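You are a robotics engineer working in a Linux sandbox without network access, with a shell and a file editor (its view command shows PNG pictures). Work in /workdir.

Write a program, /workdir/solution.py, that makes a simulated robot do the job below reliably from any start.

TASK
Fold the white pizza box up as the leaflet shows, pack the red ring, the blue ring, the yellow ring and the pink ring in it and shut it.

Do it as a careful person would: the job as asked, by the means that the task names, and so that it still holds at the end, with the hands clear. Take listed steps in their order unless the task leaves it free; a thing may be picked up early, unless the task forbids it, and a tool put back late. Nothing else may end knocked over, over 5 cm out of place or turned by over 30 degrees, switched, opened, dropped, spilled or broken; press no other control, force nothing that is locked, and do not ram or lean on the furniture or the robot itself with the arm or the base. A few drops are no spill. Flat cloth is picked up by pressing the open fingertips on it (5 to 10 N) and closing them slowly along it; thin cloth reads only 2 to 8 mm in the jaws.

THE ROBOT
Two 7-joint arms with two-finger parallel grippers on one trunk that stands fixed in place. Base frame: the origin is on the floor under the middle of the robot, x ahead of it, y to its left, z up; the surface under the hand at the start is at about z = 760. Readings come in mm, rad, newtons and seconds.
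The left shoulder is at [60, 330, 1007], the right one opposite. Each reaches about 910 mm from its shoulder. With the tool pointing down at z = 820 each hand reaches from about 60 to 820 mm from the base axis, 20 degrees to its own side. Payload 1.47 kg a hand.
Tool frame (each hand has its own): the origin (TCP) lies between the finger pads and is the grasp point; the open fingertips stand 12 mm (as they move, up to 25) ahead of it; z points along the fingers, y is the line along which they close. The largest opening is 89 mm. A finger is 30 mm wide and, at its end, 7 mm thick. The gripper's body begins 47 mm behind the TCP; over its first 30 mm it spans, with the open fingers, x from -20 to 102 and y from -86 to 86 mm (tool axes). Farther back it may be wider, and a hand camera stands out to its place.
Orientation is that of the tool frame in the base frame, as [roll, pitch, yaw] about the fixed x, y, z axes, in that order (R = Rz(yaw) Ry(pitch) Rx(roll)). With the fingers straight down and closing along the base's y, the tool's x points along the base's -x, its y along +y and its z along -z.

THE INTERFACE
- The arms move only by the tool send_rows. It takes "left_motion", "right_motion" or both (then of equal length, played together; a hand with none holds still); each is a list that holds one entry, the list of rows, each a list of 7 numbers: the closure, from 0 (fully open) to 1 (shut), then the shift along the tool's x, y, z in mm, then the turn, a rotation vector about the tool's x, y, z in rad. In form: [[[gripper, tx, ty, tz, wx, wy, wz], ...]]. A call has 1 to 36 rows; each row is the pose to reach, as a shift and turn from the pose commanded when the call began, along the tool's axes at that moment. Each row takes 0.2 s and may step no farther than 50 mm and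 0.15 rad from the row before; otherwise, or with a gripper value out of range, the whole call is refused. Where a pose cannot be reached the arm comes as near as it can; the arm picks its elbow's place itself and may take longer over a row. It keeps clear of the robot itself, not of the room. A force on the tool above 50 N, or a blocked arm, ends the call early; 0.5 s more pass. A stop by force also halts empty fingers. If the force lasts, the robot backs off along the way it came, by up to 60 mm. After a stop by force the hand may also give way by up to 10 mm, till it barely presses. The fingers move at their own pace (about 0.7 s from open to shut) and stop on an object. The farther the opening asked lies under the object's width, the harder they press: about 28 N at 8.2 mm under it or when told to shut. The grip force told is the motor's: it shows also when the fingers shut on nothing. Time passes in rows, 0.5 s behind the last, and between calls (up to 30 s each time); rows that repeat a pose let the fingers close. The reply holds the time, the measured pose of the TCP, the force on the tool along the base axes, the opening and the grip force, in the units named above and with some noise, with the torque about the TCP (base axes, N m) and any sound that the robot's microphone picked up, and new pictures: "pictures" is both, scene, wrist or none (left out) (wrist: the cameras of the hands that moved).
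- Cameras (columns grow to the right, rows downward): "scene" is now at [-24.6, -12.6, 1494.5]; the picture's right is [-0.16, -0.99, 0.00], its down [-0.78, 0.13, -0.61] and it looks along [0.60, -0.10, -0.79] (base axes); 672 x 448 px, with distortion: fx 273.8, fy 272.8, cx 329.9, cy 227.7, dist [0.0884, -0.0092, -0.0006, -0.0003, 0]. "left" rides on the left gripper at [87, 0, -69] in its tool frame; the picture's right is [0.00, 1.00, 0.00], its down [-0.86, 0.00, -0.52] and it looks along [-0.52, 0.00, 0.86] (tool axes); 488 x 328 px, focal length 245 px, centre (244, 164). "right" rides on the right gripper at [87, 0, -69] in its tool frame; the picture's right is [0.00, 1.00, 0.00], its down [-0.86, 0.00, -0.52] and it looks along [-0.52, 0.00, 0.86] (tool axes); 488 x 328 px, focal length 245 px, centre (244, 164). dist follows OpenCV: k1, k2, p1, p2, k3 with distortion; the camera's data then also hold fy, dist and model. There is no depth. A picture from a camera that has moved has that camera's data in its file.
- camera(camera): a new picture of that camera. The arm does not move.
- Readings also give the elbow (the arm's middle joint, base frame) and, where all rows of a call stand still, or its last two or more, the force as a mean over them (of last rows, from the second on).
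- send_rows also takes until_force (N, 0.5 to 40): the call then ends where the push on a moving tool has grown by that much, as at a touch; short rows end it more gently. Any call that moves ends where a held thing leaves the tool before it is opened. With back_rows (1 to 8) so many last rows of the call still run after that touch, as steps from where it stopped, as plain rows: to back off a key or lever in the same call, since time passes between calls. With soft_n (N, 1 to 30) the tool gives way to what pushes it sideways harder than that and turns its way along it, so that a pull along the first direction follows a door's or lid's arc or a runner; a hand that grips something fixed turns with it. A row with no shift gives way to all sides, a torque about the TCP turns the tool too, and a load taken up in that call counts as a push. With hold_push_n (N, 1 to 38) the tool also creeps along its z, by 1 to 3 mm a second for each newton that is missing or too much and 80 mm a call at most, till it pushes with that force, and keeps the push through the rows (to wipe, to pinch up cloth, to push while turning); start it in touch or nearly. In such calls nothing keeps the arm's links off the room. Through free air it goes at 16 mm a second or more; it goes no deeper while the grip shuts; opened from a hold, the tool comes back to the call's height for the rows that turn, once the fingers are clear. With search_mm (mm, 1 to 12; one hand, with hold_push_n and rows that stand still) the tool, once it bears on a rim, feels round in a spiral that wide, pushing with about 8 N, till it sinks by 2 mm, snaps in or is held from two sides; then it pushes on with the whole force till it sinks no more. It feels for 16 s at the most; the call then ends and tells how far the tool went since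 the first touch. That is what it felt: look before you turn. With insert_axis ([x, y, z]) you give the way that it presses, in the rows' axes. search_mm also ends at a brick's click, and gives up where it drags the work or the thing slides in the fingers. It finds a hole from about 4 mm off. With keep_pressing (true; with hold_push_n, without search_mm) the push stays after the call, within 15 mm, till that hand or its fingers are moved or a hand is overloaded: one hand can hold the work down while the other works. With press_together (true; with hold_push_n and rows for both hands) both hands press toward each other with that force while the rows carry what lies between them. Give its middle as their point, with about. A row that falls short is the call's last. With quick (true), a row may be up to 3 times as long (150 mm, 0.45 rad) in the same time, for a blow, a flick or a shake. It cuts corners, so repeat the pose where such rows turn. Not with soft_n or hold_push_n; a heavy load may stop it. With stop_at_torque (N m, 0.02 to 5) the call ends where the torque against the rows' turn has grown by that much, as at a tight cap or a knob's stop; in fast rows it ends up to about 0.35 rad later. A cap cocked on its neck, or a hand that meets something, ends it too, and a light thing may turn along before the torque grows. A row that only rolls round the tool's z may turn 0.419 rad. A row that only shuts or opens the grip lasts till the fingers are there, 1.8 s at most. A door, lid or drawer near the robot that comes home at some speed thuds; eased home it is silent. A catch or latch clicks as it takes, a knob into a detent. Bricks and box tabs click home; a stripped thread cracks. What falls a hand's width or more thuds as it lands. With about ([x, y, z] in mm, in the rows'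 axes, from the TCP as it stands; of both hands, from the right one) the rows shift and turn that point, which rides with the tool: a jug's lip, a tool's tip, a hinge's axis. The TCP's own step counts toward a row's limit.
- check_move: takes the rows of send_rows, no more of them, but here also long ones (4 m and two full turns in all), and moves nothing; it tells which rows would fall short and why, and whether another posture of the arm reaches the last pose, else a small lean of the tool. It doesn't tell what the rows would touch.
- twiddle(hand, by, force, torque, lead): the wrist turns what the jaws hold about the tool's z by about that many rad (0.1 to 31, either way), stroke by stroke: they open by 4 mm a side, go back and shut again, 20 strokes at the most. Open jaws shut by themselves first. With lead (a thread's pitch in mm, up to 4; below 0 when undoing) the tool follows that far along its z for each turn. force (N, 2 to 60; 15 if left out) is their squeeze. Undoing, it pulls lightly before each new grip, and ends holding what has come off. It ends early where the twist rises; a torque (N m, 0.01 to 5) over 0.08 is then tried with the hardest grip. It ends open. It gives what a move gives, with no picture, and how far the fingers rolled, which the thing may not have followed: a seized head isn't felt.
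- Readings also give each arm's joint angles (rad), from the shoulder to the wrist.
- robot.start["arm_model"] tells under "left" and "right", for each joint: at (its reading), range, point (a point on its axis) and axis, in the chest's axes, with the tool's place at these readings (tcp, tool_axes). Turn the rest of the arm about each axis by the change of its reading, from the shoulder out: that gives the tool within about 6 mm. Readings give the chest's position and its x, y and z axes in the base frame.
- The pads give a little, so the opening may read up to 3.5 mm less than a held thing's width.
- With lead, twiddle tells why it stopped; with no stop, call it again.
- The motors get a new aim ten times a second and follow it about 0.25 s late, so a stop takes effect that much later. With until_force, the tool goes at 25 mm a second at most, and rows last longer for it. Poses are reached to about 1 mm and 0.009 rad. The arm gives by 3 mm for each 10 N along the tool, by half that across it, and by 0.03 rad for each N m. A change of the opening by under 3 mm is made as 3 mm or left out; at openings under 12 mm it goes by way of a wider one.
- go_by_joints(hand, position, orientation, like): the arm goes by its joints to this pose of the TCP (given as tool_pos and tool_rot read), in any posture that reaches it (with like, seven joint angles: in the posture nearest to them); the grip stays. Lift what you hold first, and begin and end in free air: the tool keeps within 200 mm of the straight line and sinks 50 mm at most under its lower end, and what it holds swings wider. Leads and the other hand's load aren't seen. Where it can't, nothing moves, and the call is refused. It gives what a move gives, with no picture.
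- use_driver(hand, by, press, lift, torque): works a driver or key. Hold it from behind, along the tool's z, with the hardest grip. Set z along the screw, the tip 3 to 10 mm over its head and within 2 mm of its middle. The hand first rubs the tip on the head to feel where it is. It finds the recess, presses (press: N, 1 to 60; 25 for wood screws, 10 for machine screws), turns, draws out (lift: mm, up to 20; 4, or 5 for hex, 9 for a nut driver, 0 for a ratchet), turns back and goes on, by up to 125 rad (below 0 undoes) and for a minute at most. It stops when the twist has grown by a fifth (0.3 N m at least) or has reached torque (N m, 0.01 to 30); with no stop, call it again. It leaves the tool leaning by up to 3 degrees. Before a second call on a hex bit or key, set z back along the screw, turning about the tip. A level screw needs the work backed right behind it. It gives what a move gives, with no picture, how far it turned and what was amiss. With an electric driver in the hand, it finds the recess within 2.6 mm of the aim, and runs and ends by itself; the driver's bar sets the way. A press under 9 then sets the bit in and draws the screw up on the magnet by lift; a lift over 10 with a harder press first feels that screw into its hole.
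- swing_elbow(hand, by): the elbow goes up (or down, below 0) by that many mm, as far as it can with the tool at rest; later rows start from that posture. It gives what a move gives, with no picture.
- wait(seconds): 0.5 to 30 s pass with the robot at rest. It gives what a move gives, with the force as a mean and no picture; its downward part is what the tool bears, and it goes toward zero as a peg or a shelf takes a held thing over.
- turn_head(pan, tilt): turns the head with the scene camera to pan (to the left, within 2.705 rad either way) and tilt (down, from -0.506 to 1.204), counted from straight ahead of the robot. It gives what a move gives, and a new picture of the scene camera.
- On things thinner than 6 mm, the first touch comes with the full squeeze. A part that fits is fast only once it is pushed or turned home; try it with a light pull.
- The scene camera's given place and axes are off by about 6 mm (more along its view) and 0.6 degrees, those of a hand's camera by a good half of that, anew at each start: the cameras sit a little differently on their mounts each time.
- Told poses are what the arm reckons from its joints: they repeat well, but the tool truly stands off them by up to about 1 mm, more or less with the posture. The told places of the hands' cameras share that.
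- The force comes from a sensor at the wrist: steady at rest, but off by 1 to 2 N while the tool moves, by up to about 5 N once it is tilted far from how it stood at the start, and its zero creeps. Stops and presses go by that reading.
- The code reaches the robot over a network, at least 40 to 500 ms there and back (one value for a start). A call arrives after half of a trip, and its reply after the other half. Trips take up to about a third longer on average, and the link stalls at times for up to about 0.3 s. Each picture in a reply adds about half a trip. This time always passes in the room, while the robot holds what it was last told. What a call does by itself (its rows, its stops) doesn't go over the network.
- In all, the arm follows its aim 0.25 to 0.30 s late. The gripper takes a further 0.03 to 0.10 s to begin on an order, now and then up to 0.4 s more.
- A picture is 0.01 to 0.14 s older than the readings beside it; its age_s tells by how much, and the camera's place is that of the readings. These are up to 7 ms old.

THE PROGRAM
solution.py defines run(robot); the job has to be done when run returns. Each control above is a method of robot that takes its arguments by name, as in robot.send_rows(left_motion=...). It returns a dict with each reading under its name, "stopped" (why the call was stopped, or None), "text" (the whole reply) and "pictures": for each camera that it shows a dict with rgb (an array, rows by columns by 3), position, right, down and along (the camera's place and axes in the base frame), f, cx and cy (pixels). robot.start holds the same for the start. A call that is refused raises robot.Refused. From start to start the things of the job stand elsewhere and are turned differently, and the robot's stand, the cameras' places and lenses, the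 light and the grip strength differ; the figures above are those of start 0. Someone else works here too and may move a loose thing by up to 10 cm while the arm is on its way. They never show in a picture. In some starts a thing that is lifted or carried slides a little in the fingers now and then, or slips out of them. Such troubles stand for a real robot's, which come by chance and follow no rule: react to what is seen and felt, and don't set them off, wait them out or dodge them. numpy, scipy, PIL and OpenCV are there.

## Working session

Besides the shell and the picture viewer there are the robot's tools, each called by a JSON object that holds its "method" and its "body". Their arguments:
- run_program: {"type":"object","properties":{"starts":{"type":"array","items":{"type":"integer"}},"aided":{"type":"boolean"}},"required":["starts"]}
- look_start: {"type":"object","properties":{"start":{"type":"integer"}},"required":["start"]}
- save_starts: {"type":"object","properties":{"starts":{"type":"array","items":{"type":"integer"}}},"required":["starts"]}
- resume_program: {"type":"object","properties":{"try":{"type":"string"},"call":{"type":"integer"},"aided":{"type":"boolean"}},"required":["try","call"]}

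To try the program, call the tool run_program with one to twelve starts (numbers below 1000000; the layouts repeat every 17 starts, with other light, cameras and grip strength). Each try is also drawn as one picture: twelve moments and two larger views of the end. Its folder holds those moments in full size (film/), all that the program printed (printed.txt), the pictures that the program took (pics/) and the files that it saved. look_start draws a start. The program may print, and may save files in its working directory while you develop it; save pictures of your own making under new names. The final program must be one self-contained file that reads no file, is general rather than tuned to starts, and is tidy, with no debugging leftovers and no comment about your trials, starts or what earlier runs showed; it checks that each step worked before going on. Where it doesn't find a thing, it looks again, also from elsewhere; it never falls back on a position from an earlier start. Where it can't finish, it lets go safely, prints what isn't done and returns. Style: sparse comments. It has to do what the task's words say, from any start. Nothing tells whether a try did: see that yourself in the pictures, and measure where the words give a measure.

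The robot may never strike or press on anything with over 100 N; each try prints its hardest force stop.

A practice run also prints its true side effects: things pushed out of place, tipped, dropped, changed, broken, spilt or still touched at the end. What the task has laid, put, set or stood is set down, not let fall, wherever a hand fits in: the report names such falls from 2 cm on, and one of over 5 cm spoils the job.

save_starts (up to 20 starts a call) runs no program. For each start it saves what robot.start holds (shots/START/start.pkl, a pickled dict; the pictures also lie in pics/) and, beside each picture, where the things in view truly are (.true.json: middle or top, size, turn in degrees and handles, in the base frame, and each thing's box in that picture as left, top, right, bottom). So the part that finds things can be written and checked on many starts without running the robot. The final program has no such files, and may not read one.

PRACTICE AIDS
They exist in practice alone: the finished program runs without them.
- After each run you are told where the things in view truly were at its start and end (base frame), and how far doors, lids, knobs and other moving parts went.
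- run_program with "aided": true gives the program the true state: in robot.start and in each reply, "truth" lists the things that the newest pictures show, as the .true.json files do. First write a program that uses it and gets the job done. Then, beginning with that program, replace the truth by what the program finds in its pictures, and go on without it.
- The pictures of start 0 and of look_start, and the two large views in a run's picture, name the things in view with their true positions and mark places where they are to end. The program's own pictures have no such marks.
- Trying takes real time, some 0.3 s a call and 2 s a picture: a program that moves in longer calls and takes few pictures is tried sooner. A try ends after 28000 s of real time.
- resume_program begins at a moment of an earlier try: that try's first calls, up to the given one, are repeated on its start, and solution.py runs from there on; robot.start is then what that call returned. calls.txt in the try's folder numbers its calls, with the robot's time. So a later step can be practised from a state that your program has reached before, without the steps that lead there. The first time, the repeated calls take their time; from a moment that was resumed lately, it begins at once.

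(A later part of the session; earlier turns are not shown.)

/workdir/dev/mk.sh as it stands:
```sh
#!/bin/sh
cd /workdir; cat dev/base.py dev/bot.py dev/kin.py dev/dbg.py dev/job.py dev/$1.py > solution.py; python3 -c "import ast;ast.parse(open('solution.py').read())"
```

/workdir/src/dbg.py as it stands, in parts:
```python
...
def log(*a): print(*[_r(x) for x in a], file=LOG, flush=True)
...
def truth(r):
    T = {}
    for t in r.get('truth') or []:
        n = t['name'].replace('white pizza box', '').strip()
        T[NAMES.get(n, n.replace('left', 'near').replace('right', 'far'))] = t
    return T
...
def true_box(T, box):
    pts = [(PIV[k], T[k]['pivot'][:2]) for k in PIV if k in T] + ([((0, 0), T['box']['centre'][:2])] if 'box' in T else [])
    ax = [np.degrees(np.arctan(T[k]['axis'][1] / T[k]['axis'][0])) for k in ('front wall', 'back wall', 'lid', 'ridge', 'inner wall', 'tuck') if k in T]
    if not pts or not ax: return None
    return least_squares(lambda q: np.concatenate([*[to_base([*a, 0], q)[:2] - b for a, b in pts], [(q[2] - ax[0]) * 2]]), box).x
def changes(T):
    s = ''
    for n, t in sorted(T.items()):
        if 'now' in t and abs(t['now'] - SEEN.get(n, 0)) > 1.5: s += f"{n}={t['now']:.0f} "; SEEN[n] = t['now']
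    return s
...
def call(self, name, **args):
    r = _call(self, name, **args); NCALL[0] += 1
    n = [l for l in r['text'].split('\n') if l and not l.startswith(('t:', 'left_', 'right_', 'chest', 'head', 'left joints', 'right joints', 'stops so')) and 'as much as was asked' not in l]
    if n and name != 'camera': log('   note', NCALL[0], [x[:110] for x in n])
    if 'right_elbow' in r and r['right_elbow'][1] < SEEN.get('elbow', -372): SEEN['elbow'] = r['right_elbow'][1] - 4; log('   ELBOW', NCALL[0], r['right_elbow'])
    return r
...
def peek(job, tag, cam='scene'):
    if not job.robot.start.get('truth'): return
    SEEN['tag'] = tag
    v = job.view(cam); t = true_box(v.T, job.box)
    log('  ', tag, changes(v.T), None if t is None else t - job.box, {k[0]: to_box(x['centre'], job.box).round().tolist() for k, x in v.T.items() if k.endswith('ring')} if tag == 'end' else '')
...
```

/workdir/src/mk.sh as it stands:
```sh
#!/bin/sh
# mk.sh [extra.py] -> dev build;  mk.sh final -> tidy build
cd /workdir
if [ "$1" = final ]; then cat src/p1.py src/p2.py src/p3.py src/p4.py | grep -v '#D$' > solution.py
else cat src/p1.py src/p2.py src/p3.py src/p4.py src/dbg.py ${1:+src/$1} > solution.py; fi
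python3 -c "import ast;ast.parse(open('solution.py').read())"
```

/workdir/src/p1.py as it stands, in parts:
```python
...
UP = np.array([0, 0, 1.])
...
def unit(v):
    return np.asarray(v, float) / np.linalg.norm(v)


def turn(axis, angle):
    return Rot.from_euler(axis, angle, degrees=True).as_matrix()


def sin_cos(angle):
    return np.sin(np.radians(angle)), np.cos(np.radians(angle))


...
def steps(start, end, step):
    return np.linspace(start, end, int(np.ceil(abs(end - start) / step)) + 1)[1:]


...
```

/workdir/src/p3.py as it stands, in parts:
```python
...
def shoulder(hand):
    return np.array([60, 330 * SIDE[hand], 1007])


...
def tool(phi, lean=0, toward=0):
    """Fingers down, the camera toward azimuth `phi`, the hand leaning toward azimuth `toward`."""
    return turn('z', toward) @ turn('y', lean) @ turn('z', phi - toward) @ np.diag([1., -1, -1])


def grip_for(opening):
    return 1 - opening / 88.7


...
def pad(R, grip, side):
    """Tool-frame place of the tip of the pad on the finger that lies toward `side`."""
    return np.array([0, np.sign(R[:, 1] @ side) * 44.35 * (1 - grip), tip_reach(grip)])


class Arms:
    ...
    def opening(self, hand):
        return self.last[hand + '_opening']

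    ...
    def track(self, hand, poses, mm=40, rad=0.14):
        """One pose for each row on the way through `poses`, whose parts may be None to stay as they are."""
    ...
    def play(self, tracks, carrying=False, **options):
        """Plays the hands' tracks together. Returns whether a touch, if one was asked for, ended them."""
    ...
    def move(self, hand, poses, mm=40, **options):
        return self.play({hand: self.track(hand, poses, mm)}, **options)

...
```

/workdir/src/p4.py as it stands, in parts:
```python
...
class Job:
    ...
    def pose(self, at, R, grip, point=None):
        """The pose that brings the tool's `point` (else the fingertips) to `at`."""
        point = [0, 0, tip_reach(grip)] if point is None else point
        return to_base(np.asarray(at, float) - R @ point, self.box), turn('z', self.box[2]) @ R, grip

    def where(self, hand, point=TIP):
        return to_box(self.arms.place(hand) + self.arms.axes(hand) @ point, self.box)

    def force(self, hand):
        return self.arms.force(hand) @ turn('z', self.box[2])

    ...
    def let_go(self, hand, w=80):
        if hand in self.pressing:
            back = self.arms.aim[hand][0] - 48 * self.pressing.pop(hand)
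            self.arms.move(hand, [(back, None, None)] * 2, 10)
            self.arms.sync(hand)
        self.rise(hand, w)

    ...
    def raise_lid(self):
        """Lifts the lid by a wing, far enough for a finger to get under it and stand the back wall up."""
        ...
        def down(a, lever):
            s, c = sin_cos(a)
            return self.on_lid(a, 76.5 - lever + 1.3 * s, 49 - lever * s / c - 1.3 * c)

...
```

{"method": "run_program", "body": {"starts": [0,7,11,16], "aided": true}}

```text
start 0: the program ran to its end; ended at 379 s after 171 calls; force stops 0; side effects: none; picture: runs/028_start0/film.png
truly, at the start (base frame, mm): white pizza box middle [594.0, 87.0, 761.0], turned 2.0 degrees; red ring middle [462.0, -287.0, 780.0], turned 28.0 degrees; white pizza box inside top [594.0, 88.0, 763.0], turned 2.0 degrees; blue ring middle [537.0, -248.0, 780.0], turned 28.0 degrees; yellow ring middle [423.0, -212.0, 780.0], turned 28.0 degrees; pink ring middle [498.0, -173.0, 780.0], turned 28.0 degrees; napkin ring board middle [480.0, -230.0, 766.0], turned 28.0 degrees; white pizza box left side middle [493.0, 83.0, 761.0], turned to 0.0 degrees (shut 90.0, open 0.0); white pizza box left front ear middle [497.0, -20.0, 761.0], turned to -0.0 degrees (shut 90.0, open 0.0); white pizza box left back ear middle [489.0, 183.0, 761.0], turned to 0.0 degrees (shut 90.0, open 0.0); white pizza box inner wall middle [600.0, -68.0, 761.0], turned to -0.0 degrees (shut 90.0, open 0.0); white pizza box wall top middle [599.0, -41.0, 761.0], turned to -0.0 degrees (shut 90.0, open 0.0); white pizza box front wall middle [598.0, -14.0, 761.0], turned to -0.0 degrees (shut 90.0, open 0.0); white pizza box back wall middle [590.0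, 187.0, 761.0], turned to -0.0 degrees (shut 90.0, open 0.0); white pizza box left lid wing middle [496.0, 282.0, 761.0], turned to 0.0 degrees (shut 90.0, open 0.0)
truly, at the end (base frame, mm): white pizza box middle [519.0, 80.0, 761.0], turned 1.0 degrees; red ring middle [462.0, -287.0, 780.0], turned 28.0 degrees; white pizza box inside top [519.0, 81.0, 763.0], turned 1.0 degrees; blue ring middle [537.0, -248.0, 780.0], turned 28.0 degrees; yellow ring middle [423.0, -212.0, 780.0], turned 28.0 degrees; pink ring middle [498.0, -173.0, 780.0], turned 28.0 degrees; white pizza box lid flap middle [514.0, 310.0, 896.0], turned to 48.4 degrees (shut 90.0, open 0.0); white pizza box lid middle [515.0, 252.0, 833.0], turned to 2.4 degrees (shut 90.0, open 0.0); white pizza box right lid wing middle [590.0, 245.0, 849.0], turned to 83.8 degrees (shut 90.0, open 0.0); white pizza box left lid wing middle [442.0, 242.0, 849.0], turned to 83.4 degrees (shut 90.0, open 0.0); white pizza box wall top middle [520.0, 6.0, 810.0], turned to 79.8 degrees (shut 90.0, open 0.0); white pizza box left side middle [442.0, 78.0, 786.0], turned to 88.7 degrees (shut 90.0, open 0.0); white pizza box inner wall middle [520.0, 10.0, 787.0], turned to 99.2 degrees (shut 90.0, open 0.0); white pizza box front wall middle [520.0, 3.0, 786.0], turned to 89.5 degrees (shut 90.0, open 0.0); white pizza box left back ear middle [467.0, 153.0, 786.0], turned to 86.3 degrees (shut 90.0, open 0.0); white pizza box right side middle [596.0, 81.0, 786.0], turned to 88.7 degrees (shut 90.0, open 0.0)
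truly, parts that move: white pizza box left side turns from 90 (shut) to 0 (open) degrees: 0 at the start, 0 to 145.3 on the way, 88.7 at the end; white pizza box left front ear turns from 90 (shut) to 0 (open) degrees: -0 at the start, -25.4 to 151.2 on the way, 89.6 at the end; white pizza box left back ear turns from 90 (shut) to 0 (open) degrees: 0 at the start, -25.4 to 149.3 on the way, 86.3 at the end; white pizza box inner wall turns from 90 (shut) to 0 (open) degrees: -0 at the start, -0.5 to 121 on the way, 99.2 at the end; white pizza box wall top turns from 90 (shut) to 0 (open) degrees: -0 at the start, -0 to 81.6 on the way, 79.8 at the end; white pizza box front wall turns from 90 (shut) to 0 (open) degrees: -0 at the start, -0 to 91.4 on the way, 89.5 at the end; white pizza box back wall turns from 90 (shut) to 0 (open) degrees: -0 at the start, -1.7 to 79.8 on the way, 35.2 at the end; white pizza box left lid wing turns from 90 (shut) to 0 (open) degrees: 0 at the start, 0 to 141.2 on the way, 83.4 at the end
Gave up: the lid stayed down. Not done: raise the lid, pack the rings, shut the lid.

start 7: the program ran to its end; ended at 245 s after 103 calls; force stops 1, the hardest at 50 N; side effects: ring box front is still touched; ring box inner is still touched; picture: runs/028_start7/film.png
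truly, at the start (base frame, mm): white pizza box middle [498.0, 96.0, 761.0], turned -5.0 degrees; red ring middle [368.0, -177.0, 780.0], turned -110.0 degrees; white pizza box inside top [499.0, 97.0, 763.0], turned -5.0 degrees; blue ring middle [338.0, -257.0, 780.0], turned -110.0 degrees; yellow ring middle [448.0, -206.0, 780.0], turned -110.0 degrees; pink ring middle [418.0, -286.0, 780.0], turned -110.0 degrees; white pizza box front wall middle [489.0, -5.0, 761.0], turned to -0.0 degrees (shut 90.0, open 0.0); white pizza box wall top middle [487.0, -32.0, 761.0], turned to -0.0 degrees (shut 90.0, open 0.0); white pizza box left front ear middle [389.0, 3.0, 761.0], turned to -0.0 degrees (shut 90.0, open 0.0); white pizza box left side middle [398.0, 105.0, 761.0], turned to 0.0 degrees (shut 90.0, open 0.0); white pizza box inner wall middle [484.0, -59.0, 761.0], turned to -0.0 degrees (shut 90.0, open 0.0); white pizza box right front ear middle [589.0, -16.0, 761.0], turned to -0.0 degrees (shut 90.0, open 0.0); white pizza box right side middle [599.0, 86.0, 761.0], turned to 0.0 degrees (shut 90.0, open 0.0); white pizza box back wall middle [508.0, 196.0, 761.0], turned to -0.0 degrees (shut 90.0, open 0.0); white pizza box left back ear middle [408.0, 204.0, 761.0], turned to 0.0 degrees (shut 90.0, open 0.0); white pizza box right back ear middle [608.0, 186.0, 761.0], turned to 0.0 degrees (shut 90.0, open 0.0)
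truly, at the end (base frame, mm): white pizza box middle [519.0, 87.0, 913.0], turned -5.0 degrees; red ring middle [368.0, -177.0, 780.0], turned -110.0 degrees; blue ring middle [338.0, -257.0, 780.0], turned -110.0 degrees; yellow ring middle [448.0, -206.0, 780.0], turned -110.0 degrees; pink ring middle [418.0, -286.0, 780.0], turned -110.0 degrees; white pizza box right front ear middle [543.0, 14.0, 963.0], turned to 89.6 degrees (shut 90.0, open 0.0); white pizza box wall top middle [489.0, 21.0, 965.0], turned to 72.8 degrees (shut 90.0, open 0.0); white pizza box inner wall middle [499.0, 24.0, 944.0], turned to 99.8 degrees (shut 90.0, open 0.0); white pizza box front wall middle [499.0, 15.0, 943.0], turned to 89.2 degrees (shut 90.0, open 0.0); white pizza box left front ear middle [456.0, 22.0, 923.0], turned to 89.6 degrees (shut 90.0, open 0.0); white pizza box right side middle [579.0, 84.0, 967.0], turned to 88.7 degrees (shut 90.0, open 0.0); white pizza box left side middle [440.0, 97.0, 903.0], turned to 88.8 degrees (shut 90.0, open 0.0); white pizza box left back ear middle [474.0, 167.0, 907.0], turned to 88.3 degrees (shut 90.0, open 0.0); white pizza box right back ear middle [564.0, 160.0, 949.0], turned to 87.7 degrees (shut 90.0, open 0.0); white pizza box back wall middle [533.0, 186.0, 903.0], turned to -1.1 degrees (shut 90.0, open 0.0); white pizza box lid middle [546.0, 280.0, 892.0], turned to -0.2 degrees (shut 90.0, open 0.0)
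truly, parts that move: white pizza box front wall turns from 90 (shut) to 0 (open) degrees: -0 at the start, -0 to 91.2 on the way, 89.2 at the end; white pizza box wall top turns from 90 (shut) to 0 (open) degrees: -0 at the start, -0 to 89.9 on the way, 72.8 at the end; white pizza box left front ear turns from 90 (shut) to 0 (open) degrees: -0 at the start, -26.4 to 151.6 on the way, 89.6 at the end; white pizza box left side turns from 90 (shut) to 0 (open) degrees: 0 at the start, 0 to 145.6 on the way, 88.8 at the end; white pizza box inner wall turns from 90 (shut) to 0 (open) degrees: -0 at the start, -0.5 to 99.8 on the way, 99.8 at the end; white pizza box right front ear turns from 90 (shut) to 0 (open) degrees: -0 at the start, -14.1 to 152.1 on the way, 89.6 at the end; white pizza box right side turns from 90 (shut) to 0 (open) degrees: 0 at the start, 0 to 141.3 on the way, 88.7 at the end; white pizza box back wall turns from 90 (shut) to 0 (open) degrees: -0 at the start, -1.1 to 7.4 on the way, -1.1 at the end
Gave up: the arm was stopped: stopped in row 3 (left hand): the force on the tool passed its limit at 50 N (the readings are from after the stop); the commanded pose is now the measured one. Not done: lock the front wall, fold the wings and the tuck, raise the lid, pack the rings, shut the lid.

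start 11: the program ran to its end; ended at 262 s after 109 calls; force stops 0; side effects: ring box front is still touched; ring box inner is still touched; picture: runs/028_start11/film.png
truly, at the start (base frame, mm): white pizza box middle [600.0, 30.0, 761.0], turned -5.0 degrees; red ring middle [638.0, -305.0, 780.0], turned 125.0 degrees; white pizza box inside top [600.0, 32.0, 763.0], turned -5.0 degrees; blue ring middle [589.0, -235.0, 780.0], turned 125.0 degrees; yellow ring middle [568.0, -354.0, 780.0], turned 125.0 degrees; pink ring middle [520.0, -284.0, 780.0], turned 125.0 degrees; white pizza box left back ear middle [508.0, 138.0, 761.0], turned to 0.0 degrees (shut 90.0, open 0.0); white pizza box left side middle [499.0, 38.0, 761.0], turned to 0.0 degrees (shut 90.0, open 0.0); white pizza box back wall middle [608.0, 130.0, 761.0], turned to -0.0 degrees (shut 90.0, open 0.0); white pizza box left lid wing middle [526.0, 236.0, 761.0], turned to 0.0 degrees (shut 90.0, open 0.0); white pizza box left front ear middle [491.0, -64.0, 761.0], turned to -0.0 degrees (shut 90.0, open 0.0); napkin ring board middle [579.0, -295.0, 766.0], turned 125.0 degrees; white pizza box lid middle [616.0, 226.0, 761.0], turned to -0.0 degrees (shut 90.0, open 0.0); white pizza box front wall middle [591.0, -71.0, 761.0], turned to -0.0 degrees (shut 90.0, open 0.0); white pizza box wall top middle [589.0, -98.0, 761.0], turned to -0.0 degrees (shut 90.0, open 0.0); white pizza box right back ear middle [708.0, 122.0, 761.0], turned to 0.0 degrees (shut 90.0, open 0.0)
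truly, at the end (base frame, mm): white pizza box middle [529.0, 17.0, 935.0], turned -5.0 degrees; red ring middle [638.0, -305.0, 780.0], turned 125.0 degrees; white pizza box inside top [529.0, 19.0, 937.0], turned -5.0 degrees; blue ring middle [589.0, -235.0, 780.0], turned 125.0 degrees; yellow ring middle [568.0, -354.0, 780.0], turned 125.0 degrees; pink ring middle [520.0, -284.0, 780.0], turned 125.0 degrees; white pizza box right front ear middle [570.0, -56.0, 974.0], turned to 88.7 degrees (shut 90.0, open 0.0); white pizza box inner wall middle [524.0, -34.0, 988.0], turned to 88.9 degrees (shut 90.0, open 0.0); white pizza box front wall middle [522.0, -58.0, 973.0], turned to 81.0 degrees (shut 90.0, open 0.0); white pizza box wall top middle [521.0, -55.0, 1000.0], turned to 37.2 degrees (shut 90.0, open 0.0); white pizza box left front ear middle [474.0, -47.0, 972.0], turned to 88.7 degrees (shut 90.0, open 0.0); white pizza box right side middle [606.0, 14.0, 960.0], turned to 87.8 degrees (shut 90.0, open 0.0); white pizza box lid flap middle [556.0, 297.0, 878.0], turned to 0.1 degrees (shut 90.0, open 0.0); white pizza box left side middle [452.0, 28.0, 958.0], turned to 87.8 degrees (shut 90.0, open 0.0); white pizza box lid middle [547.0, 208.0, 897.0], turned to -0.5 degrees (shut 90.0, open 0.0); white pizza box right back ear middle [586.0, 90.0, 948.0], turned to 87.1 degrees (shut 90.0, open 0.0)
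truly, parts that move: white pizza box left back ear turns from 90 (shut) to 0 (open) degrees: 0 at the start, -25.1 to 150.1 on the way, 86.5 at the end; white pizza box left side turns from 90 (shut) to 0 (open) degrees: 0 at the start, 0 to 145.2 on the way, 87.8 at the end; white pizza box back wall turns from 90 (shut) to 0 (open) degrees: -0 at the start, -1.2 to 0.2 on the way, -1.2 at the end; white pizza box left lid wing turns from 90 (shut) to 0 (open) degrees: 0 at the start, 0 to 0 on the way, 0 at the end; white pizza box left front ear turns from 90 (shut) to 0 (open) degrees: -0 at the start, -25.2 to 151.1 on the way, 88.7 at the end; white pizza box lid turns from 90 (shut) to 0 (open) degrees: -0 at the start, -0.5 to -0 on the way, -0.5 at the end; white pizza box front wall turns from 90 (shut) to 0 (open) degrees: -0 at the start, -0 to 91.3 on the way, 81 at the end; white pizza box wall top turns from 90 (shut) to 0 (open) degrees: -0 at the start, -0 to 70.1 on the way, 37.2 at the end
Gave up: the tabs did not click home. Not done: lock the front wall, fold the wings and the tuck, raise the lid, pack the rings, shut the lid.

start 16: the program ran to its end; ended at 382 s after 170 calls; force stops 0; side effects: none; picture: runs/028_start16/film.png
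truly, at the start (base frame, mm): white pizza box middle [540.0, 106.0, 761.0], turned 0.0 degrees; red ring middle [553.0, -199.0, 780.0], turned 153.0 degrees; white pizza box inside top [540.0, 108.0, 763.0], turned 0.0 degrees; blue ring middle [477.0, -160.0, 780.0], turned 153.0 degrees; yellow ring middle [514.0, -274.0, 780.0], turned 153.0 degrees; pink ring middle [439.0, -236.0, 780.0], turned 153.0 degrees; white pizza box left side middle [439.0, 106.0, 761.0], turned to 0.0 degrees (shut 90.0, open 0.0); white pizza box left back ear middle [440.0, 206.0, 761.0], turned to 0.0 degrees (shut 90.0, open 0.0); white pizza box left front ear middle [439.0, 4.0, 761.0], turned to -0.0 degrees (shut 90.0, open 0.0); white pizza box back wall middle [540.0, 207.0, 761.0], turned to -0.0 degrees (shut 90.0, open 0.0); white pizza box front wall middle [540.0, 5.0, 761.0], turned to -0.0 degrees (shut 90.0, open 0.0); white pizza box wall top middle [540.0, -22.0, 761.0], turned to -0.0 degrees (shut 90.0, open 0.0); white pizza box left lid wing middle [450.0, 306.0, 761.0], turned to 0.0 degrees (shut 90.0, open 0.0); white pizza box inner wall middle [540.0, -49.0, 761.0], turned to -0.0 degrees (shut 90.0, open 0.0); white pizza box right side middle [641.0, 106.0, 761.0], turned to 0.0 degrees (shut 90.0, open 0.0); napkin ring board middle [496.0, -217.0, 766.0], turned 153.0 degrees
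truly, at the end (base frame, mm): white pizza box middle [510.0, 101.0, 761.0], turned -1.0 degrees; red ring middle [553.0, -199.0, 780.0], turned 153.0 degrees; white pizza box inside top [510.0, 103.0, 763.0], turned -1.0 degrees; blue ring middle [477.0, -160.0, 780.0], turned 153.0 degrees; yellow ring middle [514.0, -274.0, 780.0], turned 153.0 degrees; pink ring middle [439.0, -236.0, 780.0], turned 153.0 degrees; white pizza box lid flap middle [513.0, 333.0, 894.0], turned to 49.2 degrees (shut 90.0, open 0.0); white pizza box lid middle [513.0, 274.0, 832.0], turned to 0.2 degrees (shut 90.0, open 0.0); white pizza box right lid wing middle [587.0, 265.0, 849.0], turned to 82.7 degrees (shut 90.0, open 0.0); white pizza box left lid wing middle [438.0, 267.0, 849.0], turned to 82.1 degrees (shut 90.0, open 0.0); white pizza box wall top middle [509.0, 28.0, 810.0], turned to 80.4 degrees (shut 90.0, open 0.0); white pizza box left side middle [433.0, 102.0, 786.0], turned to 88.7 degrees (shut 90.0, open 0.0); white pizza box inner wall middle [509.0, 32.0, 787.0], turned to 98.6 degrees (shut 90.0, open 0.0); white pizza box front wall middle [509.0, 24.0, 786.0], turned to 89.5 degrees (shut 90.0, open 0.0); white pizza box left back ear middle [461.0, 177.0, 786.0], turned to 86.4 degrees (shut 90.0, open 0.0); white pizza box right side middle [587.0, 100.0, 786.0], turned to 88.7 degrees (shut 90.0, open 0.0)
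truly, parts that move: white pizza box left side turns from 90 (shut) to 0 (open) degrees: 0 at the start, 0 to 144.7 on the way, 88.7 at the end; white pizza box left back ear turns from 90 (shut) to 0 (open) degrees: 0 at the start, -23.9 to 149.3 on the way, 86.4 at the end; white pizza box left front ear turns from 90 (shut) to 0 (open) degrees: -0 at the start, -23.9 to 150.7 on the way, 89.6 at the end; white pizza box back wall turns from 90 (shut) to 0 (open) degrees: -0 at the start, -1.7 to 81.6 on the way, 36.2 at the end; white pizza box front wall turns from 90 (shut) to 0 (open) degrees: -0 at the start, -0 to 91.3 on the way, 89.5 at the end; white pizza box wall top turns from 90 (shut) to 0 (open) degrees: -0 at the start, -0 to 82.3 on the way, 80.4 at the end; white pizza box left lid wing turns from 90 (shut) to 0 (open) degrees: 0 at the start, 0 to 139.1 on the way, 82.1 at the end; white pizza box inner wall turns from 90 (shut) to 0 (open) degrees: -0 at the start, -0.1 to 119.3 on the way, 98.6 at the end
Gave up: the lid stayed down. Not done: raise the lid, pack the rings, shut the lid.
```

```bash
cd /workdir; cut -c1-200 runs/028_start0/log.txt | sed 's/, /,/g'; for s in 7 11 16; do echo "#### $s"; sed -n '/== lock/,/== fold the wings/p' runs/028_start$s/log.txt | cut -c1-200| sed 's/, /,/g'; done
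```

```text
== find the blank 0.0 0
   ELBOW 1 [5.1,-375.9,1296.0]
calibration [593.0,86.2,2.0] {'left': [3.7,-1.2,-0.8,-0.4,0.2,0.0],'right': [-1.1,5.1,5.3,-0.4,-0.2,0.5]} True [151,103,189,202] [151,103,189,203]
== fold the side walls 17.0 8
  loc l True 118 118 [0.1,0.3,0.1] err [-0.5,-0.8,-0.3] at [522.2,82.4,1.8] 
hold [0.2,-45.5,3.3] [3.5,4.7,29.9]
  loc l True 119 119 [0.2,0.3,0.1] err [-0.7,-0.7,-0.3] at [521.9,82.6,1.8] 
in -0.1 [-123.0,39.6,-0.9] [-8.5,1.2,4.1]
up 6.0 1.2 [-119.0,40.0,15.6] [-10.6,-1.0,-1.1]
in -0.1 [-122.4,39.8,-0.7] [-8.5,0.7,4.7]
up 6.0 1.2 [-119.9,40.1,8.9] [-11.0,-1.1,-0.8]
over [-6.6,2.8,12.3]
  loc l True 74 74 [0.2,0.4,0.1] err [-0.3,-1.0,-0.3] at [523.3,81.6,0.9] near back ear=-11 near front ear=-11 near wall=86 
in 0.1 [122.6,39.7,0.5] [8.5,-0.6,-0.7]
up 5.9 3.6 [117.0,41.0,18.0] [8.4,-0.2,-1.3]
in 0.1 [121.3,39.5,-0.6] [4.0,-0.7,2.5]
up 5.9 3.6 [117.7,39.6,11.7] [9.5,-1.1,-1.1]
over [4.1,0.2,9.6]
  loc l True 30 30 [1.3,0.6,0.4] err [-0.5,-0.5,-0.3] at [521.1,81.9,1.8] far wall=83 
== fold the ears 101.7 42
  loc l True 46 46 [0.6,0.5,0.2] err [-0.3,-0.6,-0.2] at [521.3,81.8,1.8] far back ear=88 far wall=80 near back ear=86 
ASTRAY right [-10.2,-7.7,-26.3] [-0.3,0.5,-0.2]
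hold [0.9,25.4,2.9] [2.8,-2.0,31.6]
  loc r True 36 36 [0.7,0.2,0.2] err [1.6,2.3,-0.3] at [523.2,84.6,1.7] 
  loc r True 50 52 [0.6,0.2,0.2] err [1.1,2.6,-0.2] at [522.5,85.2,1.9] far front ear=89 near front ear=87 near wall=84 
== lock the front wall 171.8 70
in 0.2 [0.6,-176.3,0.1] [-0.1,-4.2,1.5]
up 6.1 2.5 [0.6,-157.8,49.9] [-0.1,-5.4,1.7]
in 0.2 [0.7,-175.7,-0.4] [-1.5,-5.8,4.0]
up 6.1 2.5 [0.6,-158.2,35.7] [-1.7,-6.5,3.3]
   creased front wall=27 ridge=23  [-0.2,0.6,0.2] 
roll 60 [0.2,-0.1,2.1] 50.5
roll 100 [-2.3,-1.9,6.4] 40.0
roll 135 [-0.7,0.3,7.4] 30.4
roll 160 [-3.0,-0.2,12.2] 23.2
roll 180 [-2.9,0.4,12.6] 17.7
pinch [30.6,-72.5,15.4] [0.7,0.4,4.5] 9.3 10.9
   rolled far wall=88 front wall=91 inner wall=121 near front ear=90 near wall=88 ridge=58  [-0.2,0.6,0.2] 
ASTRAY left [-10.7,4.3,-23.3] [0.3,0.0,-0.1]
press [-39.0,-66.8,57.7] [-0.1,10.0,5.9] 0
press [-38.7,-66.6,53.1] [-0.9,10.2,8.0] 0
press [-38.6,-67.9,52.3] [-2.4,11.4,15.5] 0
press [-38.5,-68.6,51.8] [-5.3,13.9,24.3] 0
press [-38.0,-69.7,50.9] [-7.2,15.4,31.4] 0
   note 99 ['heard: click,click']
press [-37.6,-70.3,49.7] [-9.3,16.9,38.4] 2
== fold the wings and the tuck 236.2 103
  loc l True 94 94 [0.5,0.2,0.1] err [-1.1,0.3,-0.3] at [521.0,83.1,1.7] inner wall=99 ridge=80 
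hold [0.6,139.2,3.7] [5.8,6.9,27.1]
  loc l True 94 94 [0.5,0.2,0.1] err [-0.5,0.2,-0.2] at [521.1,83.0,1.8] 
in -0.1 [-110.7,222.7,-1.0] [-9.8,0.5,6.5]
up 5.1 0.5 [-107.4,222.9,12.5] [-9.1,0.3,-1.5]
in -0.1 [-109.8,222.4,-0.7] [-7.7,0.0,2.5]
up 5.1 0.5 [-107.8,222.9,7.4] [-10.3,0.6,-1.0]
over [-2.0,-0.8,3.1]
  loc l True 70 71 [0.6,0.2,0.2] err [-1.3,0.2,-0.3] at [517.9,81.3,0.4] near wing=84 
in -0.1 [110.0,222.3,0.5] [8.2,-0.1,0.0]
up 6.1 3.2 [104.6,223.0,15.5] [9.1,0.4,-1.1]
in -0.1 [108.5,222.1,-0.9] [5.8,-0.2,0.3]
up 6.1 3.2 [105.1,222.1,10.2] [10.3,1.2,-0.8]
over [1.1,-0.2,4.4]
  loc l True 46 48 [0.7,0.2,0.2] err [-1.2,0.4,-0.3] at [518.0,81.2,1.1] far wing=84 
in 0.1 [21.0,304.7,-0.0] [-0.1,7.0,0.9]
up 6.9 2.8 [21.0,301.7,13.5] [1.4,10.0,0.3]
in 0.1 [21.3,304.4,-0.1] [-0.4,7.7,2.9]
up 6.9 2.8 [21.2,302.5,8.4] [1.4,11.4,0.7]
over [1.0,3.2,1.2]
  loc l True 33 54 [0.9,0.6,0.3] err [-1.3,1.5,-0.2] at [517.8,81.9,1.0] tuck=49 
ASTRAY right [-10.4,-12.9,-32.4] [0.0,0.7,0.0]
== raise the lid 334.9 147
hold [19.4,5.1,3.1] [2.9,5.0,29.8]
raised 2.9 [-2.5,3.1,2.1]
   lid lifted  [1.4,-2.0,-0.1] 
ASTRAY right [-10.7,-9.0,-27.3] [0.2,0.8,0.2]
  loc r True 76 86 [0.2,0.2,0.2] err [-2.1,0.2,-0.2] at [516.5,79.7,0.9] lid=2 
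GAVE UP the lid stayed down
   end  [2.1,-0.2,0.2] {'r': [-60.0,-366.0,20.0],'b': [15.0,-328.0,20.0],'y': [-98.0,-290.0,20.0],'p': [-22.0,-252.0,20.0]}
#### 7
== lock the front wall 170.8 66
in 0.3 [0.7,-175.8,-0.3] [-0.9,-5.1,3.2]
up 5.6 1.6 [0.4,-153.2,51.3] [0.2,0.1,0.1]
in 0.3 [0.8,-175.6,-0.4] [0.1,-5.6,2.5]
up 6.4 2.2 [0.9,-156.7,49.5] [0.4,-5.4,1.8]
in 0.3 [0.9,-174.9,-0.4] [-0.3,-5.6,3.6]
up 6.4 2.2 [1.4,-157.2,35.3] [-0.3,-6.5,3.4]
   creased front wall=26 ridge=22  [0.0,1.0,0.0] 
roll 60 [-0.1,0.5,3.2] 50.4
roll 100 [-0.9,-1.1,7.4] 38.9
roll 135 [0.3,1.4,5.3] 31.1
roll 160 [-0.9,-0.7,5.2] 20.7
roll 180 [0.0,2.9,5.5] 17.6
pinch [30.8,-68.5,25.2] [-5.5,-2.2,19.4] 17.6 21.9
   rolled far front ear=90 far wall=89 front wall=89 inner wall=73 near front ear=90 near wall=89 ridge=89  [0.0,1.0,0.0] 
ASTRAY left [-10.4,4.1,-20.7] [0.0,0.9,0.4]
press [-41.7,-70.6,55.9] [-3.2,0.7,1.5] 0
press [-41.6,-70.6,51.2] [-4.0,2.3,7.2] 0
press [-41.7,-71.2,50.4] [-7.8,6.6,19.7] 0
press [-41.7,-71.3,50.3] [-11.8,8.6,29.9] 0
press [-41.6,-71.4,50.1] [-15.6,11.4,41.2] 0
   note 98 ['stopped in row 3 (left hand): the force on the tool passed its limit at 50 N (the readings are from after the ']
GAVE UP the arm was stopped: stopped in row 3 (left hand): the force on the tool passed its limit at 50 N (the readings are from after the stop); the commanded pose is now the measured one
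ASTRAY right [3.7,-2.6,10.8] [0.3,0.3,-0.8]
   end inner wall=100 ridge=73  [21.0,-8.2,-0.6] {'r': [-105.0,-283.0,20.0],'b': [-127.0,-365.0,20.0],'y': [-22.0,-304.0,20.0],'p': [-45.0,-387.0,20.0]}
#### 11
== lock the front wall 186.4 70
in 0.3 [0.4,-176.2,-0.4] [-1.1,-5.6,2.9]
up 5.2 1.8 [0.4,-158.6,50.5] [-0.3,-5.9,1.5]
in 0.3 [0.3,-175.8,-0.4] [-1.3,-6.0,3.3]
up 5.2 1.8 [0.3,-158.7,36.6] [-0.8,-7.4,3.5]
   creased front wall=28 inner wall=6 ridge=20  [-0.0,0.8,-0.0] 
   ELBOW 82 [224.0,-383.0,1250.0]
roll 60 [0.3,-0.6,2.6] 50.8
roll 100 [-1.4,-2.7,6.4] 38.5
   note 85 ['stopped in row 6 (right hand): the held thing left the tool; the commanded pose is now the measured one']
roll 135 [-0.1,-0.3,5.7] 30.1
   note 87 ['stopped in row 5 (right hand): the held thing left the tool; the commanded pose is now the measured one']
roll 160 [1.6,0.5,1.3] 19.9
roll 180 [1.6,0.3,2.9] 10.5
pinch [29.2,-72.6,12.4] [-1.4,0.6,0.1] 9.1 12.7
   rolled far front ear=90 far wall=88 front wall=90 inner wall=120 near front ear=90 near wall=88 ridge=59  [0.0,1.0,0.2] 
ASTRAY left [-10.4,5.7,-23.5] [-0.7,0.1,-0.1]
press [-39.4,-66.9,57.1] [-0.2,8.8,5.2] 0
press [-39.0,-67.2,53.6] [-1.2,9.9,8.3] 0
press [-38.9,-68.1,52.8] [-4.3,11.4,16.2] 0
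press [-38.5,-69.0,52.5] [-7.6,12.8,23.7] 0
press [-38.0,-69.9,52.0] [-10.0,14.8,32.7] 0
press [-37.4,-70.5,51.6] [-12.7,15.9,38.8] 0
GAVE UP the tabs did not click home
   end front wall=81 inner wall=89 ridge=37  [0.8,-18.1,-0.2] {'r': [139.0,-330.0,20.0],'b': [84.0,-264.0,20.0],'y': [73.0,-384.0,20.0],'p': [19.0,-319.0,20.0]}
#### 16
== lock the front wall 173.3 70
in 0.1 [0.4,-176.6,-0.2] [-1.8,-5.2,2.5]
up 5.5 2.0 [0.4,-157.7,50.7] [-1.0,-5.5,1.8]
in 0.1 [1.3,-175.9,-0.4] [-1.1,-5.8,3.2]
up 5.5 2.0 [1.3,-158.5,36.2] [-2.1,-6.8,3.4]
   creased front wall=28 ridge=21  [0.2,0.0,0.1] 
roll 60 [-0.5,-1.3,3.8] 50.4
roll 100 [-1.6,-2.6,7.3] 38.4
roll 135 [-1.1,0.1,7.0] 31.2
roll 160 [-0.8,-0.4,7.1] 21.6
roll 180 [-0.6,0.2,6.7] 13.2
pinch [30.9,-72.9,15.5] [-0.6,-1.0,5.8] 9.2 5.9
   rolled far front ear=90 far wall=88 front wall=90 inner wall=119 near front ear=90 near wall=88 ridge=60  [0.2,0.0,0.1] 
ASTRAY left [-10.4,4.0,-22.2] [-0.7,1.0,-0.5]
press [-39.5,-67.0,56.7] [-1.3,8.8,5.7] 0
press [-39.2,-67.3,53.3] [-1.7,9.4,8.8] 0
press [-38.9,-68.8,52.3] [-4.5,11.2,17.4] 0
press [-38.6,-69.1,50.3] [-6.6,13.0,25.5] 0
   note 98 ['heard: click,click']
press [-38.6,-70.1,49.8] [-8.5,15.2,36.0] 2
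== fold the wings and the tuck 235.4 102
```

```bash
cd /workdir && ls runs/028_start11/film runs/028_start11/pics | head -50 | tr '\n' ' '; grep -n "" runs/028_start11/calls.txt | sed -n '78,109p' | tr '\n' ';' | cut -c1-900; for s in 7 11 16; do grep "loc\|calib" runs/028_start$s/log.txt | cut -c1-190 | sed 's/, /,/g'; echo; done
```

```text
runs/028_start11/film: 00_0s.png 01_21s.png 02_40s.png 03_61s.png 04_84s.png 05_112s.png 06_131s.png 07_158s.png 08_191s.png 09_212s.png 10_245s.png 11_262s.png  runs/028_start11/pics: 000_left.json 000_left.png 000_right.json 000_right.png 000_scene.json 000_scene.png 004_left.json 004_left.png 009_right.json 009_right.png 010_left.json 010_left.png 019_left.json 019_left.png 024_left.json 024_left.png 040_left.json 040_left.png 056_left.json 056_left.png 070_left.json 070_left.png 079_right.json 079_right.png 092_right.json 092_right.png 105_scene.json 105_scene.png 117_scene.json 117_scene.png 137_scene.json 137_scene.png 78:78 209.2 s send_rows;79:79 211.6 s send_rows;80:80 211.8 s camera;81:81 213.6 s send_rows;82:82 215.8 s send_rows;83:83 218.6 s send_rows;84:84 220.8 s send_rows;85:85 223.5 s send_rows;86:86 224.5 s send_rows;87:87 226.8 s send_rows;88:88 227.8 s send_rows;89:89 229.5 s send_rows;90:90 232.1 s send_rows;91:91 232.3 s camera;92:92 234.5 s send_rows;93:93 235.7 s wait;94:94 236.9 s send_rows;95:95 240.2 s send_rows;96:96 242.4 s send_rows;97:97 243.8 s send_rows;98:98 245.2 s send_rows;99:99 246.6 s send_rows;100:100 248.0 s send_rows;101:101 249.4 s send_rows;102:102 251.0 s send_rows;103:103 252.8 s send_rows;104:104 255.6 s send_rows;105:105 257.4 s send_rows;106:106 258.4 s send_rows;107:107 259.8 s send_rows;108:108 261.2 s send_rows;109:109 261.5 s camera;
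calibration [498.7,97.1,-5.4] {'left': [-1.0,-1.9,13.2,-0.2,0.5,0.0],'right': [-1.6,-1.0,-3.5,0.2,-0.2,0.0]} True [162,104,193,165] [162,104,193,165]
  loc l True 122 122 [0.1,0.3,0.1] err [0.7,1.6,-0.3] at [498.7,97.2,-5.4] 
  loc l True 122 122 [0.1,0.3,0.1] err [0.5,1.9,-0.1] at [498.7,97.2,-5.4] 
  loc l True 73 73 [0.2,0.4,0.1] err [0.4,2.0,-0.3] at [499.8,97.0,-6.1] near back ear=-12 near front ear=-12 near wall=86 
  loc l False 27 27 [1.9,0.6,0.5] err [1.8,2.2,0.0] at [499.7,97.2,-5.2] far wall=84 
  loc l True 44 44 [0.7,0.6,0.2] err [1.0,2.5,-0.2] at [499.0,97.2,-5.4] far back ear=88 near back ear=88 
  loc r True 36 36 [0.7,0.2,0.3] err [2.2,2.0,-0.2] at [500.2,96.7,-5.4] 
  loc r True 52 52 [0.6,0.2,0.2] err [2.8,2.1,-0.4] at [500.8,97.0,-5.6] far front ear=88 far wall=81 near front ear=88 
== lock the front wall 170.8 66

calibration [600.2,30.9,-4.7] {'left': [2.3,2.2,7.8,-0.1,-0.2,0.4],'right': [1.6,1.3,-2.2,-0.1,-0.0,-0.3]} True [160,99,191,181] [160,99,191,181]
  loc l True 115 115 [0.2,0.3,0.1] err [0.6,0.8,0.0] at [529.6,36.1,-5.1] 
  loc l True 115 115 [0.2,0.3,0.1] err [0.6,0.8,0.1] at [529.6,36.0,-5.2] 
  loc l True 71 71 [0.2,0.4,0.1] err [0.1,1.2,-0.2] at [530.3,36.0,-5.8] near back ear=-11 near front ear=-11 near wall=86 
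  loc l False 27 27 [1.7,0.6,0.5] err [0.6,1.1,0.1] at [529.2,36.1,-5.0] far back ear=-4 far front ear=-4 far wall=84 
  loc l True 44 44 [0.7,0.6,0.2] err [0.3,1.7,-0.1] at [528.9,36.2,-5.0] far back ear=87 far wall=82 near back ear=87 near wall=84 
  loc r True 36 36 [0.7,0.2,0.2] err [2.2,1.7,-0.1] at [530.8,36.3,-5.0] 
  loc r True 52 52 [0.6,0.2,0.2] err [2.8,1.1,-0.2] at [531.0,36.5,-5.2] far front ear=88 near front ear=88 
== lock the front wall 186.4 70

calibration [540.1,105.2,-0.0] {'left': [0.7,1.5,5.8,0.0,0.1,-0.2],'right': [0.8,-1.2,4.3,-0.0,-0.3,-0.0]} True [149,102,190,209] [149,102,190,209]
  loc l True 116 116 [0.2,0.3,0.1] err [0.1,-0.0,-0.1] at [514.1,105.9,-0.1] 
  loc l True 116 116 [0.2,0.3,0.1] err [-0.1,-0.2,-0.2] at [514.1,105.7,-0.2] 
  loc l True 71 71 [0.2,0.4,0.1] err [-0.4,-0.1,0.0] at [515.2,105.3,-1.1] near back ear=-10 near front ear=-10 near wall=85 
  loc l False 27 27 [1.7,0.5,0.5] err [0.6,-0.3,-0.0] at [514.2,104.9,-0.1] far wall=84 
  loc l True 44 44 [0.6,0.5,0.2] err [0.0,0.0,-0.1] at [513.6,105.0,-0.2] far back ear=87 near back ear=86 
  loc r True 36 36 [0.7,0.2,0.2] err [-0.3,0.5,-0.1] at [513.3,105.5,-0.2] 
  loc r True 52 52 [0.6,0.2,0.2] err [-0.2,0.6,-0.1] at [513.2,105.7,-0.2] far front ear=87 near front ear=87 
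== lock the front wall 173.3 70
  loc l True 94 94 [0.5,0.2,0.1] err [0.1,1.3,-0.2] at [513.4,106.2,-0.2] inner wall=98 ridge=81 
  loc l True 94 94 [0.5,0.2,0.1] err [-0.1,1.0,-0.2] at [513.4,106.1,-0.2] 
  loc l True 70 71 [0.5,0.2,0.1] err [0.1,0.8,-0.1] at [510.3,103.9,-1.6] near wing=82 
  loc l True 48 48 [0.6,0.2,0.2] err [-0.1,0.9,-0.1] at [510.7,103.7,-0.8] far wing=83 
  loc l True 32 54 [0.8,0.7,0.2] err [0.2,2.3,-0.2] at [510.4,104.4,-0.9] tuck=50 
  loc r True 85 88 [0.2,0.2,0.2] err [-0.6,-0.9,-0.1] at [509.2,100.2,-1.0] 
```

View /workdir/runs/028_start11/film.png

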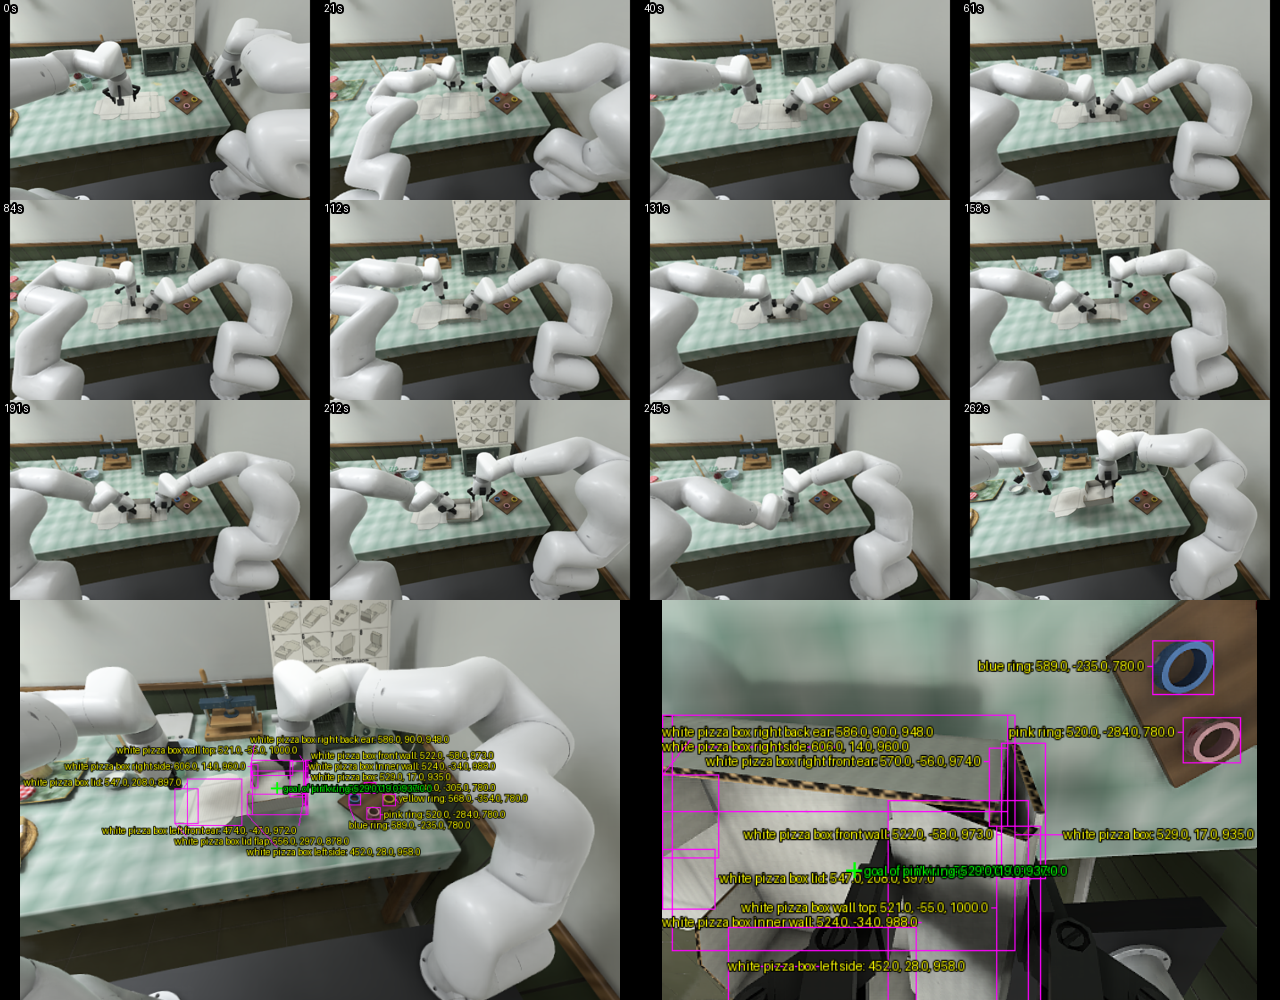

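```bash
cd /workdir && grep camera runs/028_start7/calls.txt | tail -4
cat > src/x1.py <<'E'

def seen_box(job):
    r = job.arms.call('camera', camera='scene'); job.box = true_box(truth(r), job.box); changes(truth(r))
def pressing(job, hand, slant=0.5):
    job.pressing[hand] = unit(slant * unit((shoulder(hand) - job.arms.aim[hand][0]) * [1, 1, 0]) - UP)
    job.arms.aim[hand] = (*job.arms.aim[hand][:2], 1)
def lock(self):
    arms = self.arms
    def pinch(v, w, lean, gap, aside=0):
        R = turn('y', aside) @ tool(0, lean, -90)
        return self.pose([30, v, w], R, grip_for(gap), pad(R, grip_for(gap), [0, 1, 0]))
    def raising(a):
        s, c = sin_cos(a)
        return pinch(-83.5 - 80 * c, 1.3 + 80 * s, np.interp(a, [35, 70], [15, 35]), 50)
    def rolling(a):
        s, c = sin_cos(a)
        hinge = [np.interp(a, [0, 45, 90, 135, 180], k) for k in ([-76.5, -73.6, -71.5, -70.5, -69.5], [56.8, 56.2, 55, 53.5, 53])]
        v, w = hinge + np.interp(a, [0, 70, 170], [26, 36, 27]) * np.array([s, c]) + 1.3 * np.array([-c, s])
        v -= np.interp(a, [20, 70], [6, 0])
        lean = np.interp(a, [90, 135, 160, 180], [35, 20, 8, 0])
        return pinch(v, w, lean, min(56, (v + 77.8) / sin_cos(lean)[1]) if a > 60 else 50)
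    arms.move('right', [pinch(-180, 110, 10, 50), pinch(-180, 48, 15, 50)])
    arms.move('right', [raising(a) for a in steps(35, 90, 8)])
    for start, end in ((0, 60), (60, 100), (100, 135), (135, 160), (160, 180)):
        arms.move('right', [rolling(a) for a in steps(start, end, 6)])
        log('roll', end, self.force('right'), arms.opening('right')); peek(self, 'r')
    arms.move('right', [pinch(-69.3, 24, 0, 7)] * 3)
    log('pinch', self.where('right'), self.force('right'), arms.opening('right'), arms.last['right_grasp_force']); peek(self, 'rolled')
    self.let_go('left', 75)
    def at(v, w): return self.pose([-42, v, w], tool(90, 27, 160), 1)
    arms.move('left', [at(-20, 75), at(-71, 68)])
    log('above', self.where('left'), self.force('left'), self.force('right')); peek(self, 'above', 'left')
    for w, low in ((54, 20), (48, 17), (42, 14), (36, 11), (30, 8), (26, 5)):
        if arms.clicks < 2:
            arms.play({'left': arms.track('left', [at(-71, w)], 2), 'right': arms.track('right', [pinch(-69.3, low, 0, 7)], 1)})
            log('press', self.where('left'), self.force('left'), self.where('right'), self.force('right'), arms.clicks); peek(self, 'p', 'left')
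    arms.move('left', [at(-71, 80)], 15)
    arms.move('right', [(None, None, 0.1)] * 3)
    peek(self, 'open')
def resume(job, todo):
    seen_box(job); pressing(job, 'left')
    job.clear_hands = lambda: None
    return [('lock', lambda: lock(job))]
E
src/mk.sh x1.py
```

```text
66 171.0 s camera
79 204.1 s camera
88 221.2 s camera
103 244.6 s camera
```

{"method": "resume_program", "body": {"try": "028_start11", "call": 80, "aided": true}}

```text
start 11: the program ran to its end; ended at 261 s after 38 calls; force stops 0; side effects: none; picture: runs/029_start11/film.png
truly, at the start (base frame, mm): white pizza box middle [600.0, 30.0, 761.0], turned -5.0 degrees; red ring middle [638.0, -305.0, 780.0], turned 125.0 degrees; white pizza box inside top [600.0, 32.0, 763.0], turned -5.0 degrees; blue ring middle [589.0, -235.0, 780.0], turned 125.0 degrees; yellow ring middle [568.0, -354.0, 780.0], turned 125.0 degrees; pink ring middle [520.0, -284.0, 780.0], turned 125.0 degrees; white pizza box left back ear middle [508.0, 138.0, 761.0], turned to 0.0 degrees (shut 90.0, open 0.0); white pizza box left side middle [499.0, 38.0, 761.0], turned to 0.0 degrees (shut 90.0, open 0.0); white pizza box back wall middle [608.0, 130.0, 761.0], turned to -0.0 degrees (shut 90.0, open 0.0); white pizza box left lid wing middle [526.0, 236.0, 761.0], turned to 0.0 degrees (shut 90.0, open 0.0); white pizza box left front ear middle [491.0, -64.0, 761.0], turned to -0.0 degrees (shut 90.0, open 0.0); napkin ring board middle [579.0, -295.0, 766.0], turned 125.0 degrees; white pizza box lid middle [616.0, 226.0, 761.0], turned to -0.0 degrees (shut 90.0, open 0.0); white pizza box front wall middle [591.0, -71.0, 761.0], turned to -0.0 degrees (shut 90.0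, open 0.0); white pizza box wall top middle [589.0, -98.0, 761.0], turned to -0.0 degrees (shut 90.0, open 0.0); white pizza box right back ear middle [708.0, 122.0, 761.0], turned to 0.0 degrees (shut 90.0, open 0.0)
truly, at the end (base frame, mm): white pizza box middle [531.0, 33.0, 761.0], turned -5.0 degrees; red ring middle [638.0, -305.0, 780.0], turned 125.0 degrees; white pizza box inside top [532.0, 35.0, 763.0], turned -5.0 degrees; blue ring middle [589.0, -235.0, 780.0], turned 125.0 degrees; yellow ring middle [568.0, -354.0, 780.0], turned 125.0 degrees; pink ring middle [520.0, -284.0, 780.0], turned 125.0 degrees; white pizza box right front ear middle [575.0, -44.0, 788.0], turned to 88.2 degrees (shut 90.0, open 0.0); white pizza box inner wall middle [525.0, -51.0, 819.0], turned to 37.4 degrees (shut 90.0, open 0.0); white pizza box wall top middle [523.0, -72.0, 802.0], turned to 56.7 degrees (shut 90.0, open 0.0); white pizza box front wall middle [524.0, -58.0, 780.0], turned to 51.4 degrees (shut 90.0, open 0.0); white pizza box left front ear middle [477.0, -37.0, 787.0], turned to 88.2 degrees (shut 90.0, open 0.0); white pizza box right side middle [610.0, 27.0, 786.0], turned to 84.4 degrees (shut 90.0, open 0.0); white pizza box left side middle [454.0, 40.0, 786.0], turned to 86.5 degrees (shut 90.0, open 0.0); white pizza box right back ear middle [589.0, 103.0, 788.0], turned to 87.3 degrees (shut 90.0, open 0.0); white pizza box left back ear middle [487.0, 112.0, 787.0], turned to 86.7 degrees (shut 90.0, open 0.0); white pizza box back wall middle [540.0, 134.0, 761.0], turned to 0.0 degrees (shut 90.0, open 0.0)
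truly, parts that move: white pizza box left back ear turns from 90 (shut) to 0 (open) degrees: 0 at the start, -25.1 to 150.1 on the way, 86.7 at the end; white pizza box left side turns from 90 (shut) to 0 (open) degrees: 0 at the start, 0 to 145.2 on the way, 86.5 at the end; white pizza box back wall turns from 90 (shut) to 0 (open) degrees: -0 at the start, -0 to 0.2 on the way, 0 at the end; white pizza box left lid wing turns from 90 (shut) to 0 (open) degrees: 0 at the start, 0 to 0 on the way, 0 at the end; white pizza box left front ear turns from 90 (shut) to 0 (open) degrees: -0 at the start, -25.2 to 151.1 on the way, 88.2 at the end; white pizza box lid turns from 90 (shut) to 0 (open) degrees: -0 at the start, -0.1 to -0 on the way, 0 at the end; white pizza box front wall turns from 90 (shut) to 0 (open) degrees: -0 at the start, -0 to 90.9 on the way, 51.4 at the end; white pizza box wall top turns from 90 (shut) to 0 (open) degrees: -0 at the start, -0 to 97.5 on the way, 56.7 at the end
```

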